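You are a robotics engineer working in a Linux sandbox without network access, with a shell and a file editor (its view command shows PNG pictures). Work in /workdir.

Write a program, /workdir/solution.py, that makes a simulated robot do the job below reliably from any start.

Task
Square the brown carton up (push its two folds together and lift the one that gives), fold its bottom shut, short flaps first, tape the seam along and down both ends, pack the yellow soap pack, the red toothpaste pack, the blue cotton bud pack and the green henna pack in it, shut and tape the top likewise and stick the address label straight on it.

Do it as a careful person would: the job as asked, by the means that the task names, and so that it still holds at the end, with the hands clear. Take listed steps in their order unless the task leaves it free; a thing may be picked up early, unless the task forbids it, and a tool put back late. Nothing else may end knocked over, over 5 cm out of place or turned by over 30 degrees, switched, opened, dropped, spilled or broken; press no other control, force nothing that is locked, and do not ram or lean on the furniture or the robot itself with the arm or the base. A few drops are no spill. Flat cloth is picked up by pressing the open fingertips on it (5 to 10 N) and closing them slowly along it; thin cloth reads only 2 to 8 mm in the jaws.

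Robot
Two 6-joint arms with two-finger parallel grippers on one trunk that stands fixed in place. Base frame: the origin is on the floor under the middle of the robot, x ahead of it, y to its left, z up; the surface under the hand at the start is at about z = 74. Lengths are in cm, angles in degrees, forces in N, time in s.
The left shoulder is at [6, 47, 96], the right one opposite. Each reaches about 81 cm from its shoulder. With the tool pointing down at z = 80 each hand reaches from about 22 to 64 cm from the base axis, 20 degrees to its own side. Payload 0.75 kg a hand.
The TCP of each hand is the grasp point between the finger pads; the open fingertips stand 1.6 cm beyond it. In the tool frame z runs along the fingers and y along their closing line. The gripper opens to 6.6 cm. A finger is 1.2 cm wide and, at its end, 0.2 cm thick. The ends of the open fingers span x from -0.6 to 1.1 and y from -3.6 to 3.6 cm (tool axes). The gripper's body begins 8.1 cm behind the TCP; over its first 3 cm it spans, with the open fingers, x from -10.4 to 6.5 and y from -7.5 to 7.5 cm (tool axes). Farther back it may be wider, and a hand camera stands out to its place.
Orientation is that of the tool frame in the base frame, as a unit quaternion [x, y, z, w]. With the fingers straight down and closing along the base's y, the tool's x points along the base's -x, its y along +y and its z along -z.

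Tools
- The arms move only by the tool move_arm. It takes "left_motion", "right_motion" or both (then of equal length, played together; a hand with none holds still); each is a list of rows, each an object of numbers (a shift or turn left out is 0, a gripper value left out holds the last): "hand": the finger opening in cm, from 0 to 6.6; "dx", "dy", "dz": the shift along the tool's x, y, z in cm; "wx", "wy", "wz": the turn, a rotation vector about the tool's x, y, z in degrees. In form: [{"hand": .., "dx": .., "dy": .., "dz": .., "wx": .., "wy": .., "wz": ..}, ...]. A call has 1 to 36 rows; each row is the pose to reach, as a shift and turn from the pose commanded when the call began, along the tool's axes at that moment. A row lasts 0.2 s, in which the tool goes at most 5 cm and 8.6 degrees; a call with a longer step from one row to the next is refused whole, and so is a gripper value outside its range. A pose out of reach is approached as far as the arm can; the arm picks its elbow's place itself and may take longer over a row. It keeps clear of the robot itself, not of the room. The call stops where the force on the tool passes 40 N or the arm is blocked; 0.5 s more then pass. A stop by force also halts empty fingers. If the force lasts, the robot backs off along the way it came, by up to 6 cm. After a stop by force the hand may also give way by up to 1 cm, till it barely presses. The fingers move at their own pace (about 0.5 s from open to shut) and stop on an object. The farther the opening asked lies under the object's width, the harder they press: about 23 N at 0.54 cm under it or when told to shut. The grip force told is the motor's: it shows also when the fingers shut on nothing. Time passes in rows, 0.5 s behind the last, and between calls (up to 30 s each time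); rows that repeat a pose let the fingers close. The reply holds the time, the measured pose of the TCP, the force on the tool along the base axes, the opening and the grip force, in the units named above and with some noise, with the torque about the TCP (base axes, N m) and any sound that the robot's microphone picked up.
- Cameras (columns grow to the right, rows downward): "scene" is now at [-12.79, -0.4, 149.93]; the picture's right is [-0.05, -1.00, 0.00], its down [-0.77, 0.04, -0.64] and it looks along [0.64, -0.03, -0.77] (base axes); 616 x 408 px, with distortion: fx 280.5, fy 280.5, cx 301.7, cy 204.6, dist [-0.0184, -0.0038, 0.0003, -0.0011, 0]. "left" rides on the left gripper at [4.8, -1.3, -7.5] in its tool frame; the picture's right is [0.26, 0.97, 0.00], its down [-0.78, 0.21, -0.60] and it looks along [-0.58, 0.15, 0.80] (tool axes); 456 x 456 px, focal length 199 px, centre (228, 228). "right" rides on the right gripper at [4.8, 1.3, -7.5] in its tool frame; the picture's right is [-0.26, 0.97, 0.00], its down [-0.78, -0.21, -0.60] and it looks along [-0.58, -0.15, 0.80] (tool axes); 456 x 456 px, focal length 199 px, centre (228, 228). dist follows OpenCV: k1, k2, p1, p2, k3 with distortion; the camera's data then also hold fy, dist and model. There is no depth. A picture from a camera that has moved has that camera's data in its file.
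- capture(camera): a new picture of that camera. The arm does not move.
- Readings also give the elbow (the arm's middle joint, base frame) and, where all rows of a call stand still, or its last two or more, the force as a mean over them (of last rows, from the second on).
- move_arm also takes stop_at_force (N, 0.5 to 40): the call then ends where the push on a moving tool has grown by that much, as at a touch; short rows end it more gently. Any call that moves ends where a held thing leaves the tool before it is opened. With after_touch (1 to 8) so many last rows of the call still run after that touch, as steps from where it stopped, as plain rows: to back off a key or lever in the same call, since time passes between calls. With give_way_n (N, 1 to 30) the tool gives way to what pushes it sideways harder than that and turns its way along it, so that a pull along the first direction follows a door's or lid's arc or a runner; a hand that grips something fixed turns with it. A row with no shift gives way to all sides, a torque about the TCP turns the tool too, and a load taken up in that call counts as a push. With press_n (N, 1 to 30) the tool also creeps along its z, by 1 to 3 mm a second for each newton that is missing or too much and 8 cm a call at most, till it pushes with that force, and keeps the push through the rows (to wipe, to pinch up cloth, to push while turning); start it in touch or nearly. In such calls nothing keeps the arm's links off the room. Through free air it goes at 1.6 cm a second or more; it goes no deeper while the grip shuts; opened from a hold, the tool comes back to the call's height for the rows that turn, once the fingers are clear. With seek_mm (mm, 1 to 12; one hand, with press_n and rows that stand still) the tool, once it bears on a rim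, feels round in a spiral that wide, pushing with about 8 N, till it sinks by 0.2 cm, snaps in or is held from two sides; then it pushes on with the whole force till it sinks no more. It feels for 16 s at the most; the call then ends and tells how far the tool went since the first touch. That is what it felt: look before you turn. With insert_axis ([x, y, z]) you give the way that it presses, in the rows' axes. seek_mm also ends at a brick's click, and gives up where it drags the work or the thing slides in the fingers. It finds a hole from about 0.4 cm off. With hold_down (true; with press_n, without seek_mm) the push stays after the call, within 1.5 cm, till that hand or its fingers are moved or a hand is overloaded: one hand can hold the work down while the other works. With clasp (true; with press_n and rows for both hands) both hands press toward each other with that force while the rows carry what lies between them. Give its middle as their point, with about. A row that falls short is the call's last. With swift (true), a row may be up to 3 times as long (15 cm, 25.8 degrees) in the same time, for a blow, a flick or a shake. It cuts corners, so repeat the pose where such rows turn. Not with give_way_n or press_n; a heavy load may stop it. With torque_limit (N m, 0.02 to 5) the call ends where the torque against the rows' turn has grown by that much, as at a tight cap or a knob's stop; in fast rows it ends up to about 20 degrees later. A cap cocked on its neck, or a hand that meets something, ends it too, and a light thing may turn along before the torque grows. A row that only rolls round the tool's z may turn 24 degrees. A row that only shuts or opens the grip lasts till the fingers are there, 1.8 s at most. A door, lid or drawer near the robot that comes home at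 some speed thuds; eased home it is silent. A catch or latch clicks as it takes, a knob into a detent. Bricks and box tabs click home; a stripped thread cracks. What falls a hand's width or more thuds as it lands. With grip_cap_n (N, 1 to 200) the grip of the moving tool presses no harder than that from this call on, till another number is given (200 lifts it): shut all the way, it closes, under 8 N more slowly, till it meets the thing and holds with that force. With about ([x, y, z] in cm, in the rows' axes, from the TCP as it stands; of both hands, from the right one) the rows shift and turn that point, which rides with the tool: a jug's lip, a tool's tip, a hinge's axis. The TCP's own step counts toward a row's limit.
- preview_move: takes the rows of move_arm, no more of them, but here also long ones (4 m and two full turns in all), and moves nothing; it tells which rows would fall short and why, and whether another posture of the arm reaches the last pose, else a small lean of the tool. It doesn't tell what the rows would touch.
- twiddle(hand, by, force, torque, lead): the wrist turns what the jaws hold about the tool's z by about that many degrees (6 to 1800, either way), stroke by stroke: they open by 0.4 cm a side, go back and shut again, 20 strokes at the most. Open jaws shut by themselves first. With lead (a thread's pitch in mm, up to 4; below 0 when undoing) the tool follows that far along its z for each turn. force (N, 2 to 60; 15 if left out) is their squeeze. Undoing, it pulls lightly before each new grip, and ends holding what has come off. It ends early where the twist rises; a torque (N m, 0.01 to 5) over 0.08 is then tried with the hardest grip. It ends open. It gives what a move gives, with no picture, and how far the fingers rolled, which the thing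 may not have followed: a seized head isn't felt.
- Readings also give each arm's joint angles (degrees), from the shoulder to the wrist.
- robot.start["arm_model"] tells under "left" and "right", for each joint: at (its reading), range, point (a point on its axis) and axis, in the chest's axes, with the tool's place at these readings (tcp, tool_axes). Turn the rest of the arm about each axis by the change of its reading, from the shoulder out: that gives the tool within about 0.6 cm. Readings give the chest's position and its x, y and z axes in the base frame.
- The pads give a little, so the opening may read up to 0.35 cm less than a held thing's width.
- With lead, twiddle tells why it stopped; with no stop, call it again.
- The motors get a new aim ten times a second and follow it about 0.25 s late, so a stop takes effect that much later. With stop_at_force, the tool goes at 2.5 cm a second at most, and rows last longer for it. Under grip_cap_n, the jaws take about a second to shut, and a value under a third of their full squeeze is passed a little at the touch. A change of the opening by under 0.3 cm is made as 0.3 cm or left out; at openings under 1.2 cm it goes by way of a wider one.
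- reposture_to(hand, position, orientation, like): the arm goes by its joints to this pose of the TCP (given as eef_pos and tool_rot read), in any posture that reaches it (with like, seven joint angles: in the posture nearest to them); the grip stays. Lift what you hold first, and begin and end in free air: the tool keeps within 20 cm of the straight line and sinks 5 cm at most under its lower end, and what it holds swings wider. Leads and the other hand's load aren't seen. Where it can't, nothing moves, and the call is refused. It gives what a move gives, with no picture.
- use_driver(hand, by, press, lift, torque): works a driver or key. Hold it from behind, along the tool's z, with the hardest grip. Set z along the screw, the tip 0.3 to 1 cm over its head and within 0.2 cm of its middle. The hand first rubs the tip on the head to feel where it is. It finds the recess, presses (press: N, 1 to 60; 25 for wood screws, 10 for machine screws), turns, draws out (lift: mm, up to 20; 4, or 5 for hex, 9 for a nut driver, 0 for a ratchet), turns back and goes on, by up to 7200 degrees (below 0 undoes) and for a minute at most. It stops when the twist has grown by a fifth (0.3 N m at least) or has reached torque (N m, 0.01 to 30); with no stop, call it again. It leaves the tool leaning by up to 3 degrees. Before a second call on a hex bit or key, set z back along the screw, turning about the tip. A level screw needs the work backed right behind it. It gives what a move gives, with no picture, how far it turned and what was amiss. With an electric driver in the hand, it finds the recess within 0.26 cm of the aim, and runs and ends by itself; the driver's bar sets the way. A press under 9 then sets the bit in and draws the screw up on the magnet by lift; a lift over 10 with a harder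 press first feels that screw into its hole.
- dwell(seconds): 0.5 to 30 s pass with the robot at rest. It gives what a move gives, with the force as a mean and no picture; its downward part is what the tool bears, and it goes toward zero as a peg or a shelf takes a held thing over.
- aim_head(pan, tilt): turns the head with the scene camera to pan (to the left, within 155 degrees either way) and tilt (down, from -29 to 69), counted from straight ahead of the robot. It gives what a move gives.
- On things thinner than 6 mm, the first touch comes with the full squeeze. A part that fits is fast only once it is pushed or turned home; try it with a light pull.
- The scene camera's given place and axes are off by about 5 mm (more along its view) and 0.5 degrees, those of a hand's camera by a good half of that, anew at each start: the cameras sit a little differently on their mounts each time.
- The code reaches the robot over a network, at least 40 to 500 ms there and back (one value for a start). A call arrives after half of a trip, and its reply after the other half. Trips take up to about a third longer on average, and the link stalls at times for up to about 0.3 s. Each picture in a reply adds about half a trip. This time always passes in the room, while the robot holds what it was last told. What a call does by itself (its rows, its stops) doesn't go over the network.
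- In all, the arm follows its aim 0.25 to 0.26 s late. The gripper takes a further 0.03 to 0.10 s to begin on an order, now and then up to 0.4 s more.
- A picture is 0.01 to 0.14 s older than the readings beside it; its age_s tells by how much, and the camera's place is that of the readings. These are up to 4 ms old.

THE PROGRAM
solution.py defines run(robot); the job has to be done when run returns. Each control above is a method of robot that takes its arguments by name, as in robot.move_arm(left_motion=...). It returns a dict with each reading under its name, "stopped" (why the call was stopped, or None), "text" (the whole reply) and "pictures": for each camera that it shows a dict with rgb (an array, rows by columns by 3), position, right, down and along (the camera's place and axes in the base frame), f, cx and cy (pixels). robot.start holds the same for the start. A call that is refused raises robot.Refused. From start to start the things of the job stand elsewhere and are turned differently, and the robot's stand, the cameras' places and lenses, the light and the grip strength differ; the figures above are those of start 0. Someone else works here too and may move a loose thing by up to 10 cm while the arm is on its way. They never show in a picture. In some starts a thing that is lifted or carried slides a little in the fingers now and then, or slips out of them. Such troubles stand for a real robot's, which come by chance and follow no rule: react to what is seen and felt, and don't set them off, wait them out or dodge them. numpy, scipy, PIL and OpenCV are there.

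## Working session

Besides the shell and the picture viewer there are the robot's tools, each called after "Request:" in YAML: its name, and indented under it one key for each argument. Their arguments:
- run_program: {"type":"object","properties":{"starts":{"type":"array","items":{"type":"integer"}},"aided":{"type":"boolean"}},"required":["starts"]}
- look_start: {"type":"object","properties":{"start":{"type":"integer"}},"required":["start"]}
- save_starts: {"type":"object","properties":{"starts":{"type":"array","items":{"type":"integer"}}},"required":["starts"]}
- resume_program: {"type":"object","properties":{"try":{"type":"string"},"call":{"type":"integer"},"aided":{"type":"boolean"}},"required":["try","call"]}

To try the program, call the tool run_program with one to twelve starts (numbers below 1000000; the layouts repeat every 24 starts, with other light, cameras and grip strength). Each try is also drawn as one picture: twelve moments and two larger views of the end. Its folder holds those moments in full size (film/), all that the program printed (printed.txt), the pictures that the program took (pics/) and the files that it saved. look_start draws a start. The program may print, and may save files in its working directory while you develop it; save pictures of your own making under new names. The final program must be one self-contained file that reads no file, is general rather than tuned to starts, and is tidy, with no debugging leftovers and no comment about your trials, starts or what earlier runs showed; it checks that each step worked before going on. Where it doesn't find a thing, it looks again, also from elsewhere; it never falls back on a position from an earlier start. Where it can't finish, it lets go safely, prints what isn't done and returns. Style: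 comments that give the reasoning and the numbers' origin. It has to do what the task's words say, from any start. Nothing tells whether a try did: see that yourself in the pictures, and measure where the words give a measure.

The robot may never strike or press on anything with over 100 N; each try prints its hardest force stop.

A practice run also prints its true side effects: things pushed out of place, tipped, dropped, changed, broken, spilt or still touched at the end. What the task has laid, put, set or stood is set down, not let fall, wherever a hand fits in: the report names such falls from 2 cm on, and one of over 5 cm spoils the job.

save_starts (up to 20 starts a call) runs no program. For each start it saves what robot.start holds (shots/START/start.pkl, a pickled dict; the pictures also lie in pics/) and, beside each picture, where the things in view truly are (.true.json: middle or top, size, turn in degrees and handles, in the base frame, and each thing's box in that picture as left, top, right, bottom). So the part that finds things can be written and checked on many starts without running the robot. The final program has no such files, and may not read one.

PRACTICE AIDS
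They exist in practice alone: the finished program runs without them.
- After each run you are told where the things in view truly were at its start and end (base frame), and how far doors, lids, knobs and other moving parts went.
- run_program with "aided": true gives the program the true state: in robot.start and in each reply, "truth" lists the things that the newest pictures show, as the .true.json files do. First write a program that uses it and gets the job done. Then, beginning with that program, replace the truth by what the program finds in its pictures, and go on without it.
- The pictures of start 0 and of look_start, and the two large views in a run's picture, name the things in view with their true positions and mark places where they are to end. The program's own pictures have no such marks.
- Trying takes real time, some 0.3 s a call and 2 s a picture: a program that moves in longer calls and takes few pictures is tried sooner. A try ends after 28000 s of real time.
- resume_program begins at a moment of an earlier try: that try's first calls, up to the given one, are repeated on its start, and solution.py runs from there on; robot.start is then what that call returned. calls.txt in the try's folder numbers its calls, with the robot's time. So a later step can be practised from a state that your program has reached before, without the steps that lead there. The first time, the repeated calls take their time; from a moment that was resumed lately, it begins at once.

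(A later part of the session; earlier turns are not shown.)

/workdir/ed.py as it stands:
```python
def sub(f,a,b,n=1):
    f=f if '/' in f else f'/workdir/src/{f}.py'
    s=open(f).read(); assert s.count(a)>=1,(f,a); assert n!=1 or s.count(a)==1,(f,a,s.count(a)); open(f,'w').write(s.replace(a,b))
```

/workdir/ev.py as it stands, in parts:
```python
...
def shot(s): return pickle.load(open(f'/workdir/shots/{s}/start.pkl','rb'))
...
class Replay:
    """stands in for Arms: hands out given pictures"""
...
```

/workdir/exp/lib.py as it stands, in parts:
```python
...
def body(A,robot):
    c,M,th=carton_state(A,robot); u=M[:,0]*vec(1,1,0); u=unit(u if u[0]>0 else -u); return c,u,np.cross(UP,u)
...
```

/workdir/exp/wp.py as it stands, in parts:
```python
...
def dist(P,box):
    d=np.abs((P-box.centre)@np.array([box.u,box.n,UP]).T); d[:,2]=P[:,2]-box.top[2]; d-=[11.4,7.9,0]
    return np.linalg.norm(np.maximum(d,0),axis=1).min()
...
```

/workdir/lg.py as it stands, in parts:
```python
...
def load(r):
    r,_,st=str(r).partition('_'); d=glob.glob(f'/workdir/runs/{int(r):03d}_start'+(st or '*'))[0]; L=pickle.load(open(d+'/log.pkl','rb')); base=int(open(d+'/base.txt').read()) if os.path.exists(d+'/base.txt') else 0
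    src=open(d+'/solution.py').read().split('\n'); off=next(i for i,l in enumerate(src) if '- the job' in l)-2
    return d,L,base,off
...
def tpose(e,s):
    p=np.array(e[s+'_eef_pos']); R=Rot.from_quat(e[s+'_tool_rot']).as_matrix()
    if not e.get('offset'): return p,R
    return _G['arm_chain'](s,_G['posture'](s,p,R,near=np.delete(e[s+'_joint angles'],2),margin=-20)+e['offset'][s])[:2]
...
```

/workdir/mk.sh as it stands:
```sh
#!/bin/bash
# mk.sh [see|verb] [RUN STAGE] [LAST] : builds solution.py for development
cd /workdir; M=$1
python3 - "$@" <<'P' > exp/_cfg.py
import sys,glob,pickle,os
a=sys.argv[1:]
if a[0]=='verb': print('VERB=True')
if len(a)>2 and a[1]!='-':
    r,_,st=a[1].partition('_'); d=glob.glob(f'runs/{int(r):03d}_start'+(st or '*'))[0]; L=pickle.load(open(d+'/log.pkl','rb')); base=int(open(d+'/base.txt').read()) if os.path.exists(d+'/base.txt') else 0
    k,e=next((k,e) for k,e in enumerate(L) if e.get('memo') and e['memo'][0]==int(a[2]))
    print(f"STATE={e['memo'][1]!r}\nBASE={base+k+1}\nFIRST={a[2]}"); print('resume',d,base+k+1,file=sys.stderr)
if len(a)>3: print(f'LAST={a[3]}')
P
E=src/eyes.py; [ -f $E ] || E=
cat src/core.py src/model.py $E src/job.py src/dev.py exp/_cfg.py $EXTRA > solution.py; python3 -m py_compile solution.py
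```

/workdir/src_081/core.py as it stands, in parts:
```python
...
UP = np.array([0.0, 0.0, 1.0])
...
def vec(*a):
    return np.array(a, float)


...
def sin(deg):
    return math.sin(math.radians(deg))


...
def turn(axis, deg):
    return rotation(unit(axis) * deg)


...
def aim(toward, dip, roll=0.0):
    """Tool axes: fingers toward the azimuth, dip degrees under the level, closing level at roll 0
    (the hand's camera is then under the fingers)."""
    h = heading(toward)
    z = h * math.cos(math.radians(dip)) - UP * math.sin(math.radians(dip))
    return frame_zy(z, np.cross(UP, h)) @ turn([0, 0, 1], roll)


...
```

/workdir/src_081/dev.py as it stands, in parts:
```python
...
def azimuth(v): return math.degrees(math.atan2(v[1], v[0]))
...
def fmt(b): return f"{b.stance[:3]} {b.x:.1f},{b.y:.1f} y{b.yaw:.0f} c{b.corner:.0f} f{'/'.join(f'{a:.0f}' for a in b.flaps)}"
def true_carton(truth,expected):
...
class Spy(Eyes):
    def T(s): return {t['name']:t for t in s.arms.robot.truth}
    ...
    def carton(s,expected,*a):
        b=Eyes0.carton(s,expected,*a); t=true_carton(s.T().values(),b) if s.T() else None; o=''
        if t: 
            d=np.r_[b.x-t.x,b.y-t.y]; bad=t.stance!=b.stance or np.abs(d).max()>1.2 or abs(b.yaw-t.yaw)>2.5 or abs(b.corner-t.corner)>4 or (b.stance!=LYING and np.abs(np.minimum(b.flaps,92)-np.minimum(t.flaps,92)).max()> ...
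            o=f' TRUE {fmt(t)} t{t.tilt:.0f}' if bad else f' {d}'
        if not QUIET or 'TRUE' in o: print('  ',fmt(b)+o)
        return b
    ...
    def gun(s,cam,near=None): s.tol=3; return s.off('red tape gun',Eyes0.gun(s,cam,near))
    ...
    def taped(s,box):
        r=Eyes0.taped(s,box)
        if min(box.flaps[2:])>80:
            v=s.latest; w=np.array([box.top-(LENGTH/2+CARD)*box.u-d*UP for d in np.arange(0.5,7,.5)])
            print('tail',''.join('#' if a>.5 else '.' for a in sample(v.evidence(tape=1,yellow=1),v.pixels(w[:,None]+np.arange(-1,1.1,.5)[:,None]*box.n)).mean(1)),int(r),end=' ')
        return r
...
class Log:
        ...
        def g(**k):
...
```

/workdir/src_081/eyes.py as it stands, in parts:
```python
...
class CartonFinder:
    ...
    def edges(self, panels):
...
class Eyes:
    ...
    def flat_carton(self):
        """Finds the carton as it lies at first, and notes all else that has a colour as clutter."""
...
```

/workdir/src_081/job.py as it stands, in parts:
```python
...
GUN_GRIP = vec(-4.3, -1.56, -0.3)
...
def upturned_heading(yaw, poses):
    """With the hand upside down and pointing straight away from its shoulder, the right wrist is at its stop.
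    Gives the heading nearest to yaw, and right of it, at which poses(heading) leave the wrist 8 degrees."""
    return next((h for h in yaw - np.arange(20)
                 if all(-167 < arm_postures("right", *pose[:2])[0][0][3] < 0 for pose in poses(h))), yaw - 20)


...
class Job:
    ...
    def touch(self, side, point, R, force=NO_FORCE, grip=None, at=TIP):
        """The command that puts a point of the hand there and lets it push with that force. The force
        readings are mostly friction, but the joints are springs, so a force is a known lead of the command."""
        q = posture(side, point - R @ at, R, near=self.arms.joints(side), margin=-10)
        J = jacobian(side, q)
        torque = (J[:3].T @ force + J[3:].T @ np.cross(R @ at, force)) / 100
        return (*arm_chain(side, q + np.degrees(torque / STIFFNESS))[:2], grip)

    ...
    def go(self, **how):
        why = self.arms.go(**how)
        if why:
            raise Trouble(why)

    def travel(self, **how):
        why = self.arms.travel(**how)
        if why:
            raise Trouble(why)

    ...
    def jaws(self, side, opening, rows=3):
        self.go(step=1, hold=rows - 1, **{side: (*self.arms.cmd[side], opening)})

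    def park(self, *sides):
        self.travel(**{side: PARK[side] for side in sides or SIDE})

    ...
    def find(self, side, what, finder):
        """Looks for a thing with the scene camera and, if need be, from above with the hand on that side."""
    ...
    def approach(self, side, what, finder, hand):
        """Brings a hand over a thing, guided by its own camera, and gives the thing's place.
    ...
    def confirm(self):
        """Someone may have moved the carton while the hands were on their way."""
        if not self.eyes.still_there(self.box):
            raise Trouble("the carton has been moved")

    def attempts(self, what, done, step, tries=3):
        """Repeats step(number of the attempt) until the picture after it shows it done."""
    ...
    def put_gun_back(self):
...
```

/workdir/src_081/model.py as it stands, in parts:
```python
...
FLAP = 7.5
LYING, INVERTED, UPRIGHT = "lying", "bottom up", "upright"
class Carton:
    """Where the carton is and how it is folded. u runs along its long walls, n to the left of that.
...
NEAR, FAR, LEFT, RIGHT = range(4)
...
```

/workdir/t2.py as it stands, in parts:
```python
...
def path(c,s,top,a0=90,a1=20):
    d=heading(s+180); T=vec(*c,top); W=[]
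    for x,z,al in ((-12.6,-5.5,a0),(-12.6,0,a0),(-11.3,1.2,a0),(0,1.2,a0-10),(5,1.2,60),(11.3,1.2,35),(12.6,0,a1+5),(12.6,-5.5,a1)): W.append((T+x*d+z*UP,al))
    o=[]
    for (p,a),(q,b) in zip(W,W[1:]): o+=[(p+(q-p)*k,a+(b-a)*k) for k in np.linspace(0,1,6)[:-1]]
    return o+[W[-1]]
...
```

View /workdir/v/a.png

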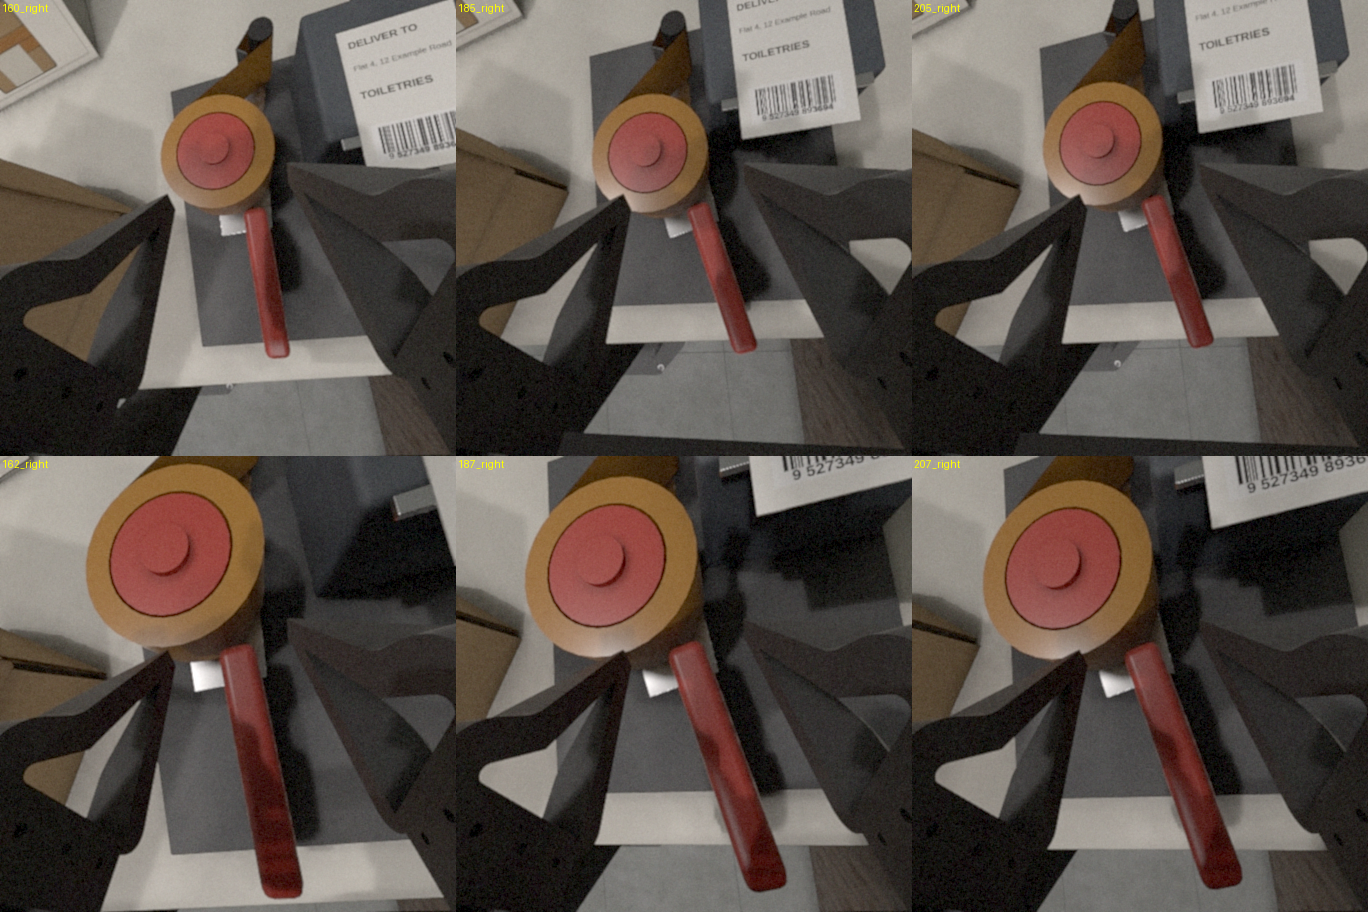

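View /workdir/v/b.png

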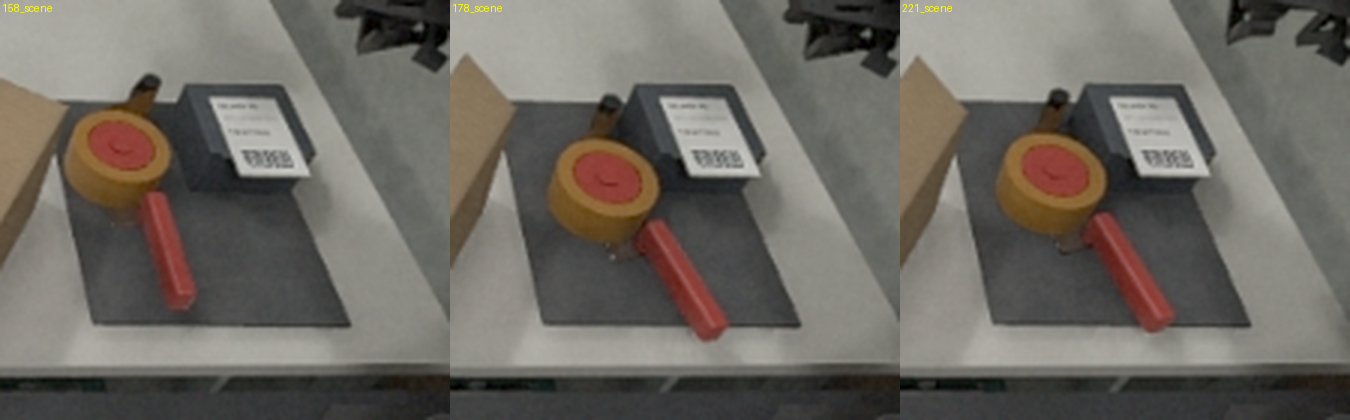

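```bash
cd /workdir && cat > gc.py <<'P'
#!/usr/bin/env python3
"""gc.py RUNS : at each gun grip: TCP x, grip place in the gun frame, heading mismatch, clearance to the roll; flaps at hold_flaps"""
import sys; sys.path.insert(0,'/workdir')
from ev import *
from lg import load,tpose
for R_ in sys.argv[1:]:
  for d in sorted(glob.glob(f'/workdir/runs/{int(R_):03d}_start*')):
    r=R_+'_'+d.split('start')[-1]; d,L,base,off=load(r); o=[]; gun=None; low={}; prevbox=None
    for k,e in enumerate(L):
        names=[n for n,_ in e['stack']]; T={t['name']:t for t in e.get('truth',[])}
        if 'jaws' in names and 'take_gun' in names and gun:
            p,R=tpose(last,'right'); G=turn(UP,gun['yaw']); c=vec(*gun['centre'])
            tips=np.array([p+R@vec(1.1,y,1.6) for y in (-3,3)]); g=(tips-c)@G
            o.append(f"x{p[0]:.1f} g{((p-c)@G)[0]:.1f},{((p-c)@G)[1]:.1f} d{gun['yaw']-azimuth(R[:,2]):.0f} c{np.hypot(g[:,0]-3.52,g[:,1]-.98).min()-5.27:.1f}")
        if 'hold_flaps' in names and e['call']=='capture':
            b=true_carton(e['truth'],Carton(UPRIGHT,39,0,-20)); o.append('f'+'/'.join(f'{a:.0f}' for a in b.flaps)+('?'+b.unseen if b.unseen else '')+(f" s{low.get('back',0):.0f}/{low.get('front',0):.0f}" if b.stance==UPRIGHT else ''))
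        for w in('back','front'):
            t=T.get(f'brown carton {w} top flap')
            if t: low[w]=min(low.get(w,0),t['now'])
        if 'red tape gun' in T: gun=T['red tape gun']
        if 'right_eef_pos' in e: last=e
    print(r,' | '.join(o))
P
mv gc.py gcl.py; python3 -W ignore gcl.py 073 076 080
```

```text
073_0 x35.3 g-3.5,-1.8 d-2 c-0.1 | x36.3 g-3.8,-2.1 d-1 c0.2
073_10 x46.4 g-3.8,-1.7 d-0 c0.2 | x46.5 g-4.0,-1.7 d-0 c0.4
073_11 x36.8 g-4.6,-1.5 d0 c1.0 | x35.6 g-4.6,-1.4 d-1 c1.1 | x36.8 g-4.8,-1.4 d0 c1.2
073_12 x38.8 g-4.2,-1.7 d1 c0.6 | x38.7 g-4.2,-1.7 d-1 c0.7
073_13 x38.2 g-4.5,-1.8 d2 c0.8
073_14 x45.5 g-4.3,-2.0 d0 c0.7 | x45.4 g-4.5,-1.9 d-0 c0.9
073_17 x36.7 g-4.6,-1.9 d0 c0.9 | x37.3 g-4.4,-2.0 d-0 c0.7
073_18 x47.6 g-2.7,-1.7 d-1 c-0.9 | x48.2 g-2.8,-1.5 d-2 c-0.7
073_19 x44.9 g-3.8,-2.1 d-1 c0.2 | x45.8 g-3.6,-2.0 d-1 c-0.0
076_27 f104/105/54/53 | x48.4 g-3.7,-1.2 d-2 c0.2 | f88/104/47/51 s-105/-97 | x48.7 g-3.6,-1.1 d-2 c0.1
076_29 f105/105/54/54 | x46.0 g-4.7,-2.2 d0 c1.1 | f88/100/47/51 s-104/-98 | x46.2 g-4.6,-2.0 d0 c1.0
076_32 f104/104/53/53 | x38.9 g-3.9,-1.5 d-0 c0.3 | f88/104/48/52 s-102/-96 | x38.9 g-4.2,-1.5 d-2 c0.7
076_33 f105/105/53/53 | x47.6 g-3.8,-1.4 d-0 c0.1 | f89/104/48/50 s-103/-101 | x47.9 g-3.8,-1.6 d0 c0.2
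076_34 f104/104/54/54 | x46.1 g-4.2,-1.7 d-1 c0.5 | f88/100/48/51 s-101/-98 | x46.4 g-4.1,-1.7 d-1 c0.5
076_35 f103/105/53/53 | x37.1 g-4.4,-1.4 d-0 c0.8 | f88/105/47/50 s-105/-98 | x38.0 g-4.4,-1.6 d-0 c0.8
076_36 f105/105/54/54 | x38.6 g-4.4,-1.5 d-1 c0.8 | f88/104/47/51 s-106/-99 | x39.0 g-4.2,-1.5 d-1 c0.6
076_37 f102/105/54/54 | x38.1 g-4.6,-2.0 d4 c0.7 | f88/101/46/51 s-106/-98 | x38.2 g-4.6,-2.0 d-0 c1.0
076_38 f105/105/54/54 | x45.7 g-4.2,-1.7 d-1 c0.6 | f87/105/48/52 s-102/-97 | x45.6 g-4.4,-2.1 d-0 c0.7
076_39 f105/105/54/54 | x41.0 g-3.7,-1.4 d-2 c0.1 | f88/104/47/51 s-104/-99 | x41.2 g-3.8,-1.5 d-1 c0.2
076_41 f104/104/54/54 | x36.9 g-4.3,-2.1 d0 c0.7 | f88/101/47/50 s-105/-100 | x37.3 g-4.3,-2.1 d0 c0.6
076_43 f105/105/54/54 | x46.0 g-2.7,-1.2 d-1 c-0.8 | f88/101/48/50 s-101/-100 | x45.8 g-3.3,-1.6 d-2 c-0.2
080_0 f105/105/54/54 | x34.9 g-3.9,-2.2 d-0 c0.2 | f87/104/46/51 s-108/-99 | x36.2 g-3.6,-1.9 d-1 c-0.0
080_1 f105/104/54/54 | x48.2 g-3.3,-1.3 d-1 c-0.3 | f88/101/47/50 s-103/-100 | x48.5 g-3.2,-1.3 d-2 c-0.4
080_16 f104/103/53/53 | x49.9 g-4.5,-1.8 d-2 c0.9 | f89/100/47/50 s-103/-98 | x49.9 g-4.6,-2.2 d-1 c1.0
080_18 f100/105/54/54 | x47.6 g-2.7,-1.3 d-1 c-0.8 | f87/104/48/51 s-103/-98 | x47.8 g-2.9,-1.5 d-1 c-0.6
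080_2 f105/105/54/54 | x39.9 g-3.8,-1.5 d-1 c0.2 | f88/104/48/51 s-102/-99 | x40.5 g-3.8,-1.4 d-0 c0.2
080_30 f104/104/53/53 | x38.6 g-4.0,-1.7 d-0 c0.4 | f89/101/48/51 s-104/-96 | x39.5 g-3.8,-1.4 d-1 c0.3
080_4 f104/104/54/54 | x47.2 g-3.8,-1.7 d-0 c0.2 | f87/99/47/51 s-104/-99 | x47.0 g-4.1,-1.9 d-0 c0.5
080_7 f103/105/54/54 | x40.3 g-3.9,-1.3 d-1 c0.3 | f87/100/49/49 s-102/-99 | x40.2 g-4.2,-1.4 d-1 c0.6
```

```bash
cd /workdir && python3 - <<'P'
from ed import sub
sub('job','''def gun_axes(along, pitch):''','''def pencil_grip(centre, yaw):
    """The right hand's pose on the handle of a lying gun, and its heading: the nearest to the gun's that it can take."""
    grip = centre + turn(UP, yaw) @ GUN_GRIP
    toward = upturned_heading(yaw, lambda h: [(grip, aim(h, 48, 180))])
    return grip, aim(toward, 48, 180), toward


def gun_axes(along, pitch):''')
sub('job','''GUN_GRIP = vec(-4.3, -1.56, -0.3)
''','''GUN_GRIP = vec(-4.3, -1.56, -0.3)    # leaves 0.7 cm between the fingertips and the roll
NEAREST = 35.2                       # nearer than this, the camera under the hand on the gun meets the robot's platform
''')
sub('job','''            # Nearer than 35 cm, the hand's cameras would meet the robot's own body.
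            return vec(max(p[0], 35.2), p[1], p[2]), R''','''            return vec(max(p[0], NEAREST), p[1], p[2]), R''')
sub('job','''    def take_gun(self):
        """Takes the handle like a pencil, close to the roll. The gun then tips in the jaws until the
        handle's end rests against the hand, which makes the hold firm."""
        def hand(place, height):
            centre, yaw = place
            grip = centre + turn(UP, yaw) @ GUN_GRIP
            # Where the hand can't take the gun's heading, the closing jaws turn the gun to theirs.
            yaw = upturned_heading(yaw, lambda h: [(grip, aim(h, 48, 180))])
            return grip + height * UP, aim(yaw, 48, 180), 6

        for _ in range(3):
            place = self.approach(''','''    def lay_gun_ready(self):
        """A gun that has slipped or been moved may lie too near, or turned too far, for the hand upside down.
        It is then gripped from above, 3 cm farther from the roll, and slid to where it can be taken."""
        def hand(centre, yaw, height, grip):
            return centre + turn(UP, yaw) @ (GUN_GRIP - vec(3, 0, 0)) + height * UP, aim(yaw, 90), grip

        lying = self.find("right", "tape gun", self.eyes.gun)
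        (x, y, z), yaw = self.gun_home or lying
        centre = vec(max(x, NEAREST - GUN_GRIP[0] + 1.2), y, z)
        goal = centre, pencil_grip(centre, yaw)[2]
        if math.dist(lying[0], goal[0]) > 1.8 or abs(lying[1] - goal[1]) > 5:
            self.travel(right=hand(*lying, 12, 6.6))
            self.go(step=1.5, right=hand(*lying, 0, 6.6))
            self.jaws("right", 0, 4)
            self.go(step=0.7, swing=3, right=hand(*goal, 0, 0))
            self.jaws("right", 5)
            self.go(right=hand(*goal, 12, 5))
            self.park("right")

    def take_gun(self):
        """Takes the handle like a pencil, close to the roll. The gun then tips in the jaws until the
        handle's end rests against the hand, which makes the hold firm."""
        def hand(place, height):
            grip, R, _ = pencil_grip(*place)
            return grip + height * UP, R, 6

        for _ in range(3):
            self.lay_gun_ready()
            place = self.approach(''')
sub('job','''        self.attempts("taping", lambda: self.eyes.taped(self.box), step)''','''        self.attempts("taping", lambda: self.eyes.taped(self.box), step, tries=4)''')
sub('job','''        self.attempts("folding the long flaps", lambda: min(self.box.flaps[2:]) > 42, step)''','''        # From 35 degrees on, a flap's edge lies between the open fingers that are to press it down.
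        self.attempts("folding the long flaps", lambda: min(self.box.flaps[2:]) > 35, step)''')
sub('job','''        hand = lambda lift, force, grip: self.touch("left", box.top - 6.5 * box.u + (0.6 + lift) * UP, aim(box.yaw, 45), -force * UP, grip)
        self.travel(left=hand(9, 0, 6))
        self.confirm()
        self.go(step=1, left=[hand(4, 0, 6), hand(2, 7, 5.5), hand(0, press, 5)])''','''
        def hand(aside, lift, force, grip):
            return self.touch("left", box.top - 6.5 * box.u + aside * box.n + (0.6 + lift) * UP, aim(box.yaw, 45), -force * UP, grip)
        # It comes down over the middle of the gap between their edges.
        gap = FLAP / 2 * (sin(box.flaps[RIGHT]) - sin(box.flaps[LEFT]))
        self.travel(left=hand(gap, 9, 0, 6.6))
        self.confirm()
        self.go(step=1, left=[hand(gap, 4, 0, 6.6), hand(0, 2, 7, 5.5), hand(0, 0, press, 5)])''')
P
cat > /tmp/d.py <<'P'
import sys; sys.path.insert(0,'/workdir')
from ev import *
from PIL import Image
d=sys.argv[1]
def pic(f):
    j=json.load(open(f[:-4]+'.json')); j['rgb']=np.array(Image.open(f).convert('RGB')); return j
fs=sorted(glob.glob(d+'/pics/*_scene.png')); print(json.load(open(fs[1][:-4]+'.json')).keys())
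A=Replay(shot(0)); E=Eyes(A); A.pics['scene']=pic(fs[1]); E.flat_carton()
for f in fs[-int(sys.argv[2]):]:
    A.pics['scene']=pic(f); b=E.carton(Carton(UPRIGHT,38,-11.8,-33,90,(95,95,54,54)),(LEFT,RIGHT)); print(f[-14:],fmt(b))
P
python3 -W ignore /tmp/d.py runs/081_start48 8
```

```text
dict_keys(['position', 'right', 'down', 'along', 'f', 'cx', 'cy', 'fy', 'dist', 'model', 'age_s'])
/421_scene.png upr 37.7,-11.0 y-33 c93 f95/95/42/47
/423_scene.png upr 37.6,-11.0 y-34 c94 f95/95/41/49
/430_scene.png upr 37.7,-11.0 y-33 c93 f95/95/42/47
/432_scene.png upr 37.6,-11.0 y-34 c94 f95/95/42/49
/439_scene.png upr 37.6,-11.1 y-34 c93 f95/95/42/50
/441_scene.png upr 37.6,-11.1 y-34 c94 f95/95/42/49
/448_scene.png upr 37.6,-11.1 y-34 c94 f95/95/41/50
/452_scene.png upr 37.6,-11.1 y-34 c94 f95/95/42/50
```

```bash
cd /workdir && cat > exp/g1.py <<'P'

_take=Job.take_gun
def tg(job):
    t=next((t for t in job.robot.truth if t['name']=='red tape gun'),None)
    return t and (np.round(t['centre'],1),t['yaw'])
def take_gun(self):
    def hand(centre, yaw, height, grip):
        return centre + turn(UP, yaw) @ (GUN_GRIP - vec(3, 0, 0)) + height * UP, aim(yaw, 90), grip
    for dx,dy,dw in BAD:
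        lying=self.eyes.gun('scene'); print('\nhome',tg(self),end=' ')
        goal=lying[0]+vec(dx,dy,0),lying[1]+dw
        self.travel(right=hand(*lying, 12, 6.6)); self.go(step=1.5, right=hand(*lying, 0, 6.6)); self.jaws("right", 0, 4)
        self.go(step=0.7, swing=3, right=hand(*goal, 0, 0)); self.jaws("right", 5); self.go(right=hand(*goal, 12, 5)); self.park("right")
        self.eyes.gun('scene'); print('bad',tg(self),end=' ')
        self.gun_home=lying
        self.lay_gun_ready(); self.eyes.gun('scene'); print('ready',tg(self),end=' ')
        _take(self); print('roller',self.roller,end=' '); self.put_gun_back()
    _take(self)
Job.take_gun=take_gun
BAD=[(-4,-3,14),(-3,1,-12),(-1,-3,25)]
P
EXTRA=exp/g1.py ./mk.sh see 80_0 4 4
```

```text
resume runs/080_start0 124
```

Request:
resume_program:
  try: "runs/080_start0"
  call: 124
  aided: true

```text
start 0: the program ran to its end; ended at 1102 s after 345 calls; force stops 7, the hardest at 49 N; side effects: none; picture: runs/082_start0/film.png
truly, at the start (base frame, cm): brown carton middle [39.5, 2.9, 74.2], turned -87.0 degrees; yellow soap pack middle [30.3, 21.8, 76.4], turned 0.0 degrees; brown carton inside top [35.3, 2.7, 81.8], turned -87.0 degrees; red toothpaste pack middle [32.6, 30.8, 76.4], turned 0.0 degrees; blue cotton bud pack middle [47.8, 30.8, 76.6], turned 0.0 degrees; green henna pack middle [45.3, 21.8, 76.5], turned 0.0 degrees; address label middle [41.5, -48.3, 82.3], turned -94.0 degrees; beige parts board middle [38.8, 25.8, 74.4], turned -90.0 degrees; brown carton back bottom flap middle [31.6, -12.5, 75.1], turned to 0.0 degrees (shut 90.0, open 0.0); brown carton left wall middle [39.4, 6.4, 74.8], turned to 2.0 degrees (shut 90.0, open 0.0); brown carton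 front bottom flap middle [30.9, 2.5, 74.2], turned to 0.0 degrees (shut 90.0, open 0.0); brown carton left bottom flap middle [31.1, 6.0, 74.8], turned to 0.0 degrees (shut 90.0, open 0.0); brown carton left top flap middle [47.6, 6.8, 74.8], turned to 0.0 degrees (shut 90.0, open 0.0); brown carton back wall middle [40.2, -12.0, 75.1], turned to 178.0 degrees (shut 90.0, open 0.0); brown carton front top flap middle [48.2, 3.3, 74.2], turned to 0.0 degrees (shut 90.0, open 0.0); brown carton back top flap middle [48.9, -11.6, 75.1], turned to 0.0 degrees (shut 90.0, open 0.0)
truly, at the end (base frame, cm): brown carton middle [34.1, -18.1, 86.4], turned -29.0 degrees; yellow soap pack middle [30.3, 21.8, 76.4], turned 0.0 degrees; brown carton inside top [37.9, -11.4, 90.6], turned -29.0 degrees; red toothpaste pack middle [32.6, 30.8, 76.4], turned 0.0 degrees; blue cotton bud pack middle [47.8, 30.8, 76.6], turned 0.0 degrees; green henna pack middle [45.3, 21.8, 76.5], turned 0.0 degrees; address label middle [35.7, -47.8, 79.0], turned -92.0 degrees; label feeder middle [44.7, -49.2, 78.5], turned -92.0 degrees; red tape gun middle [43.2, -33.9, 77.7], turned 32.0 degrees; black parts board middle [38.6, -41.1, 74.4], turned -94.0 degrees; brown carton front bottom flap middle [35.6, -15.4, 93.5], turned to 53.8 degrees (shut 90.0, open 0.0); brown carton right bottom flap middle [44.8, -15.1, 89.9], turned to 104.5 degrees (shut 90.0, open 0.0); brown carton right wall middle [47.9, -17.1, 86.4], turned to 87.3 degrees (shut 90.0, open 0.0); yellow t-shirt middle [61.9, 46.2, 77.4], its own corners (two of the hem, then the upper outer ends) [[57.9, 44.0, 74.5], [61.6, 43.8, 74.6], [68.2, 38.3, 74.5], [61.7, 52.3, 77.8]], the middle of its top edge [66.5, 48.5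, 74.6], 19% lying open; beige parts board middle [38.8, 25.8, 74.4], turned -90.0 degrees; white wash tub middle [61.8, 45.0, 78.0], turned -90.0 degrees
truly, parts that move: brown carton back bottom flap turns from 90 (shut) to 0 (open) degrees: 0 at the start, 0 to 91.2 on the way, 53.8 at the end; brown carton left wall turns from 90 (shut) to 0 (open) degrees: 2 at the start, 2 to 135 on the way, 87.3 at the end; brown carton front bottom flap turns from 90 (shut) to 0 (open) degrees: 0 at the start, 0 to 91.2 on the way, 53.8 at the end; brown carton left bottom flap turns from 90 (shut) to 0 (open) degrees: 0 at the start, 0 to 172 on the way, 104.5 at the end; brown carton left top flap turns from 90 (shut) to 0 (open) degrees: 0 at the start, 0 to 0 on the way, 0 at the end; brown carton back wall turns from 90 (shut) to 0 (open) degrees: 178 at the start, 45 to 178 on the way, 92.7 at the end; brown carton front top flap turns from 90 (shut) to 0 (open) degrees: 0 at the start, -2.3 to 4.4 on the way, 1.5 at the end; brown carton back top flap turns from 90 (shut) to 0 (open) degrees: 0 at the start, -2.2 to 3.1 on the way, -1.5 at the end
#4@125 
home None bad None ready None roller [11.1  3.  14.2] 
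home None bad None ready None roller [10.7  3.  14.2] 
home None bad None ready None roller [11.1  3.  14.1] taping: the tape does not stick to the far wall

home None bad None ready None roller [11.   3.  14.1] taping: stopped in row 1 (right hand): the force on the tool passed its limit at 42 N (the readings are from after the stop); the commanded pose is now the measured one

home None bad None ready None roller [10.6  3.  14.4] 
home None bad None ready None roller [10.7  3.1 14.2] 
home None bad None taping: stopped in row 8 (right hand): the force on the tool passed its limit at 40 N (the readings are from after the stop); the commanded pose is now the measured one

home None taping: stopped in row 8 (right hand): the force on the tool passed its limit at 40 N (the readings are from after the stop); the commanded pose is now the measured one
FAILED taping did not work
```

```bash
cd /workdir && cat > /tmp/e.py <<'P'
import sys; sys.path.insert(0,'/workdir')
from ev import *
from lg import load,tpose
d,L,base,off=load(sys.argv[1]); prev={}
for k,e in enumerate(L):
    if not int(sys.argv[2])<=base+k+1<=int(sys.argv[3]): continue
    T={t['name']:t for t in e.get('truth',[])}; o=''
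    for n,s in (('red tape gun','G'),('address label','L'),('label feeder','F')):
        if n in T:
            c=np.r_[T[n]['centre'],T[n]['yaw']]
            if n not in prev or np.abs(c-prev[n])[:3].max()>0.3 or abs(c[3]-prev[n][3])>1: o+=f" {s}{c}"; prev[n]=c
    if e.get('stopped'): o+=' STOP '+e['stopped'][:60]
    if o:
        st=[f"{a}:{b}" for a,b in e['stack'] if a not in('g','call','play','go','travel','picture','shot','view')][:2]
        print(base+k+1,*st,(f"r{tpose(e,'right')[0]} o{e['right_opening']:.1f}" if 'right_eef_pos' in e else ''),o)
P
python3 -W ignore /tmp/e.py 82 120 400 | head -70
```

```text
125 carton:763 carton:1888   G[ 38.9 -34.2  77.7  -4. ] L[ 41.5 -48.3  82.3 -94. ] F[ 44.1 -48.5  78.5 -94. ]
142 take_gun:1989 step:1617 r[ 28.9 -40.9  77.3] o2.2  G[ 35.1 -37.3  77.7  12. ]
151 lay_gun_ready:1470 take_gun:1992 r[ 32.9 -36.8  77.3] o2.2  G[ 39.6 -34.9  77.7  -3. ]
167 take_gun:1492 take_gun:1993 r[ 35.2 -37.   80.8] o2.2  G[ 39.2 -34.9  80.4  -3. ]
168 take_gun:1493 take_gun:1993 r[ 35.3 -36.6  91.8] o2.2  G[ 39.3 -34.5  91.3  -2. ]
170 put_gun_back:1527 take_gun:1993 r[ 35.5 -37.1  90.5] o2.2  G[ 39.6 -35.   90.8  -3. ]
172 put_gun_back:1529 take_gun:1993 r[ 35.6 -36.7  80.3] o2.2  G[ 39.6 -34.5  80.7  -2. ]
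173 put_gun_back:1530 take_gun:1993 r[ 35.8 -36.6  77.2] o2.2  G[ 39.8 -34.5  77.7  -3. ]
181 take_gun:1989 step:1617 r[ 30.5 -34.1  77.3] o2.2  G[ 37.2 -33.4  77.7 -13. ]
190 lay_gun_ready:1470 take_gun:1992 r[ 33.  -36.5  77.3] o2.2  G[ 39.6 -34.3  77.7  -1. ]
206 take_gun:1492 take_gun:1993 r[ 35.3 -36.6  81. ] o2.2  G[ 38.9 -34.2  80.5   0. ]
207 take_gun:1493 take_gun:1993 r[ 35.2 -36.5  92.1] o2.2  G[ 38.9 -34.1  91.6   0. ]
209 put_gun_back:1527 take_gun:1993 r[ 36.9 -37.4  90.4] o2.2  G[ 40.7 -35.3  90.7  -3. ]
211 put_gun_back:1529 take_gun:1993 r[ 37.  -37.   80.5] o2.2  G[ 40.8 -34.7  80.8  -1. ]
212 put_gun_back:1530 take_gun:1993 r[ 37.2 -36.9  77.6] o2.2  G[ 41.  -34.6  78.   -1. ] STOP stopped in row 5 (right hand): the force on the tool passed 
220 take_gun:1989 step:1617 r[ 34.8 -42.2  77.3] o2.2  G[ 39.9 -37.3  77.7  25. ]
221 jaws:998 take_gun:1989 r[ 34.1 -41.5  77.3] o4.7  L[ 41.6 -48.4  82.9 -94. ]
222 take_gun:1989 step:1617 r[ 35.  -43.2  89.3] o5.0  L[ 41.6 -48.3  82.3 -94. ]
227 lay_gun_ready:1468 take_gun:1992 r[ 33.9 -42.6  77.3] o6.4  L[ 38.4 -48.4  82.2 -95. ]
228 jaws:998 lay_gun_ready:1469 r[ 34.2 -42.7  77.1] o2.2  L[ 37.6 -46.9  80.1 -94. ]
229 lay_gun_ready:1470 take_gun:1992 r[ 34.6 -37.3  77.3] o2.2  G[ 41.8 -34.8  77.8   1. ]
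244 take_gun:1492 take_gun:1993 r[ 37.5 -37.2  81. ] o2.2  G[ 41.3 -34.7  80.5   1. ]
245 take_gun:1493 take_gun:1993 r[ 37.4 -37.   92. ] o2.2  G[ 41.1 -34.5  91.6   2. ]
247 put_gun_back:1527 take_gun:1993 r[ 37.8 -37.7  90.2] o2.2  G[ 41.7 -35.4  90.5  -1. ]
249 put_gun_back:1529 take_gun:1993 r[ 37.8 -37.1  80.2] o2.2  G[ 41.7 -34.8  80.7   1. ]
250 put_gun_back:1530 take_gun:1993 r[ 37.9 -36.8  77.3] o2.2  G[ 41.7 -34.3  77.8   2. ] STOP stopped in row 5 (right hand): the force on the tool passed 
263 take_gun:1492 take_gun:1994 r[ 37.4 -36.7  81. ] o2.2  G[ 41.1 -34.3  80.4   2. ]
264 take_gun:1493 take_gun:1994 r[ 37.5 -36.5  91.9] o2.2  G[ 41.1 -34.1  91.2   2. ]
266 lay_strip:1595 step:1618 r[ 53.6 -20.3 115.6] o2.2  G[ 55.  -20.  111.6  24. ]
267 tape_far_wall:1552 lay_strip:1596 r[ 57.8 -22.6 108.3] o2.2  G[ 58.4 -21.8 104.  131. ]
269 tape_far_wall:1557 lay_strip:1596 r[ 59.5 -24.4 101.4] o2.2  G[ 59.2 -23.3  96.9 147. ]
270 tape_far_wall:1560 lay_strip:1596 r[ 56.2 -20.1 103. ] o2.2  G[ 55.7 -19.   98.6 149. ]
271 tape_far_wall:1561 lay_strip:1596 r[ 55.5 -19.7 107.6] o2.2  G[ 55.  -18.7 103.1 150. ]
272 tape_far_wall:1569 lay_strip:1596 r[ 57.6 -23.3 106.9] o2.2  G[ 57.4 -22.4 102.5 147. ]
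273 tape_far_wall:1557 lay_strip:1596 r[ 58.7 -22.1 101.5] o2.2  G[ 58.5 -21.1  97.1 145. ]
274 tape_far_wall:1560 lay_strip:1596 r[ 55.  -17.8 103.1] o2.2  G[ 54.5 -16.7  98.6 149. ]
275 tape_far_wall:1561 lay_strip:1596 r[ 54.2 -17.2 107.9] o2.2  G[ 53.7 -16.2 103.4 151. ]
276 tape_far_wall:1569 lay_strip:1596 r[ 56.7 -21.  107. ] o2.2  G[ 56.6 -20.1 102.6 147. ]
277 tape_far_wall:1557 lay_strip:1596 r[ 55.6 -23.3 100.6] o2.2  G[ 55.3 -22.3  96.1 148. ]
278 tape_far_wall:1560 lay_strip:1596 r[ 52.  -19.3 103.2] o2.2  G[ 51.5 -18.3  98.8 149. ]
279 tape_far_wall:1561 lay_strip:1596 r[ 51.1 -18.6 107.9] o2.2  G[ 50.6 -17.7 103.4 151. ]
280 tape_far_wall:1569 lay_strip:1596 r[ 53.5 -22.1 107.1] o2.2  G[ 53.4 -21.1 102.6 146. ]
281 tape_far_wall:1557 lay_strip:1596 r[ 54.7 -21.1 101.5] o2.2  G[ 54.5 -20.1  97.  145. ]
282 tape_far_wall:1560 lay_strip:1596 r[ 51.  -17.3 103.3] o2.2  G[ 50.6 -16.3  98.8 149. ]
283 tape_far_wall:1561 lay_strip:1596 r[ 50.1 -16.6 108. ] o2.2  G[ 49.6 -15.7 103.5 151. ]
284 tape_far_wall:1569 lay_strip:1596 r[ 52.6 -20.  106.9] o2.2  G[ 52.5 -19.1 102.4 147. ]
285 clear_hands:1086 withdraw:1072 r[ 53.9 -21.7 116.1] o2.2  G[ 53.7 -20.8 111.6 147. ]
286 clear_hands:1088 withdraw:1072 r[ 53.6 -21.8 117. ] o2.2  G[ 53.5 -20.8 112.6 144. ]
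290 put_gun_back:1526 clear_hands:1099 r[ 30.1  -9.  124.5] o2.2  G[ 32.4 -10.  121.1 -29. ]
291 put_gun_back:1527 clear_hands:1099 r[ 38.4 -36.9  91.1] o2.2  G[ 42.4 -34.4  91.    2. ]
293 put_gun_back:1529 clear_hands:1099 r[ 38.  -36.4  81.1] o2.2  G[ 42.  -33.9  81.    2. ]
294 put_gun_back:1530 clear_hands:1099 r[ 38.  -36.3  78.5] o2.2  G[ 42.1 -33.7  78.4   2. ] STOP stopped in row 5 (right hand): the force on the tool passed 
295 jaws:998 put_gun_back:1533 r[ 38.4 -35.7  78.9] o5.0  G[ 42.2 -33.7  77.7   2. ]
318 take_gun:1989 step:1617 r[ 32.4 -41.2  77.5] o2.2  G[ 38.3 -37.   77.7  18. ]
327 lay_gun_ready:1470 take_gun:1992 r[ 35.3 -37.1  77.3] o2.2  G[ 41.8 -34.4  77.7   3. ]
341 take_gun:1492 take_gun:1993 r[ 37.7 -37.   80.9] o2.2  G[ 41.4 -34.5  80.5   3. ]
342 take_gun:1493 take_gun:1993 r[ 37.9 -36.9  92. ] o2.2  G[ 41.5 -34.4  91.4   3. ]
344 put_gun_back:1527 take_gun:1993 r[ 38.8 -36.6  90.4] o2.2  G[ 42.5 -34.1  90.7   3. ]
346 put_gun_back:1529 take_gun:1993 r[ 39.1 -36.4  80.4] o2.2  G[ 42.9 -33.8  80.8   3. ]
347 put_gun_back:1530 take_gun:1993 r[ 39.1 -36.1  77.4] o2.2  G[ 42.8 -33.4  77.9   4. ]
348 jaws:998 put_gun_back:1533 r[ 39.  -36.   77.5] o3.3  STOP stopped in row 1 (right hand): the force on the tool passed 
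353 clear_hands:1094 withdraw:1072 r[ 40.3 -35.1  78.3] o3.0  G[ 43.4 -32.9  77.7   2. ]
364 take_gun:1989 step:1617 r[ 33.9 -40.2  77.3] o2.2  G[ 39.6 -35.9  77.7  17. ]
373 lay_gun_ready:1470 take_gun:1992 r[ 36.8 -35.8  77.3] o2.2  G[ 43.2 -33.1  77.7   3. ]
387 take_gun:1492 take_gun:1993 r[ 39.  -35.9  80.9] o2.2  G[ 42.7 -33.4  80.3   2. ]
388 take_gun:1493 take_gun:1993 r[ 39.  -35.5  91.9] o2.2  G[ 42.6 -33.   91.2   3. ]
390 put_gun_back:1527 take_gun:1993 r[ 40.3 -35.8  90.5] o2.2  G[ 44.  -33.2  90.7   3. ]
392 put_gun_back:1529 take_gun:1993 r[ 40.4 -35.4  80.5] o2.2  G[ 44.1 -32.8  80.7   4. ]
393 put_gun_back:1530 take_gun:1993 r[ 40.4 -35.3  77.6] o2.2  G[ 44.1 -32.6  77.9   4. ]
```

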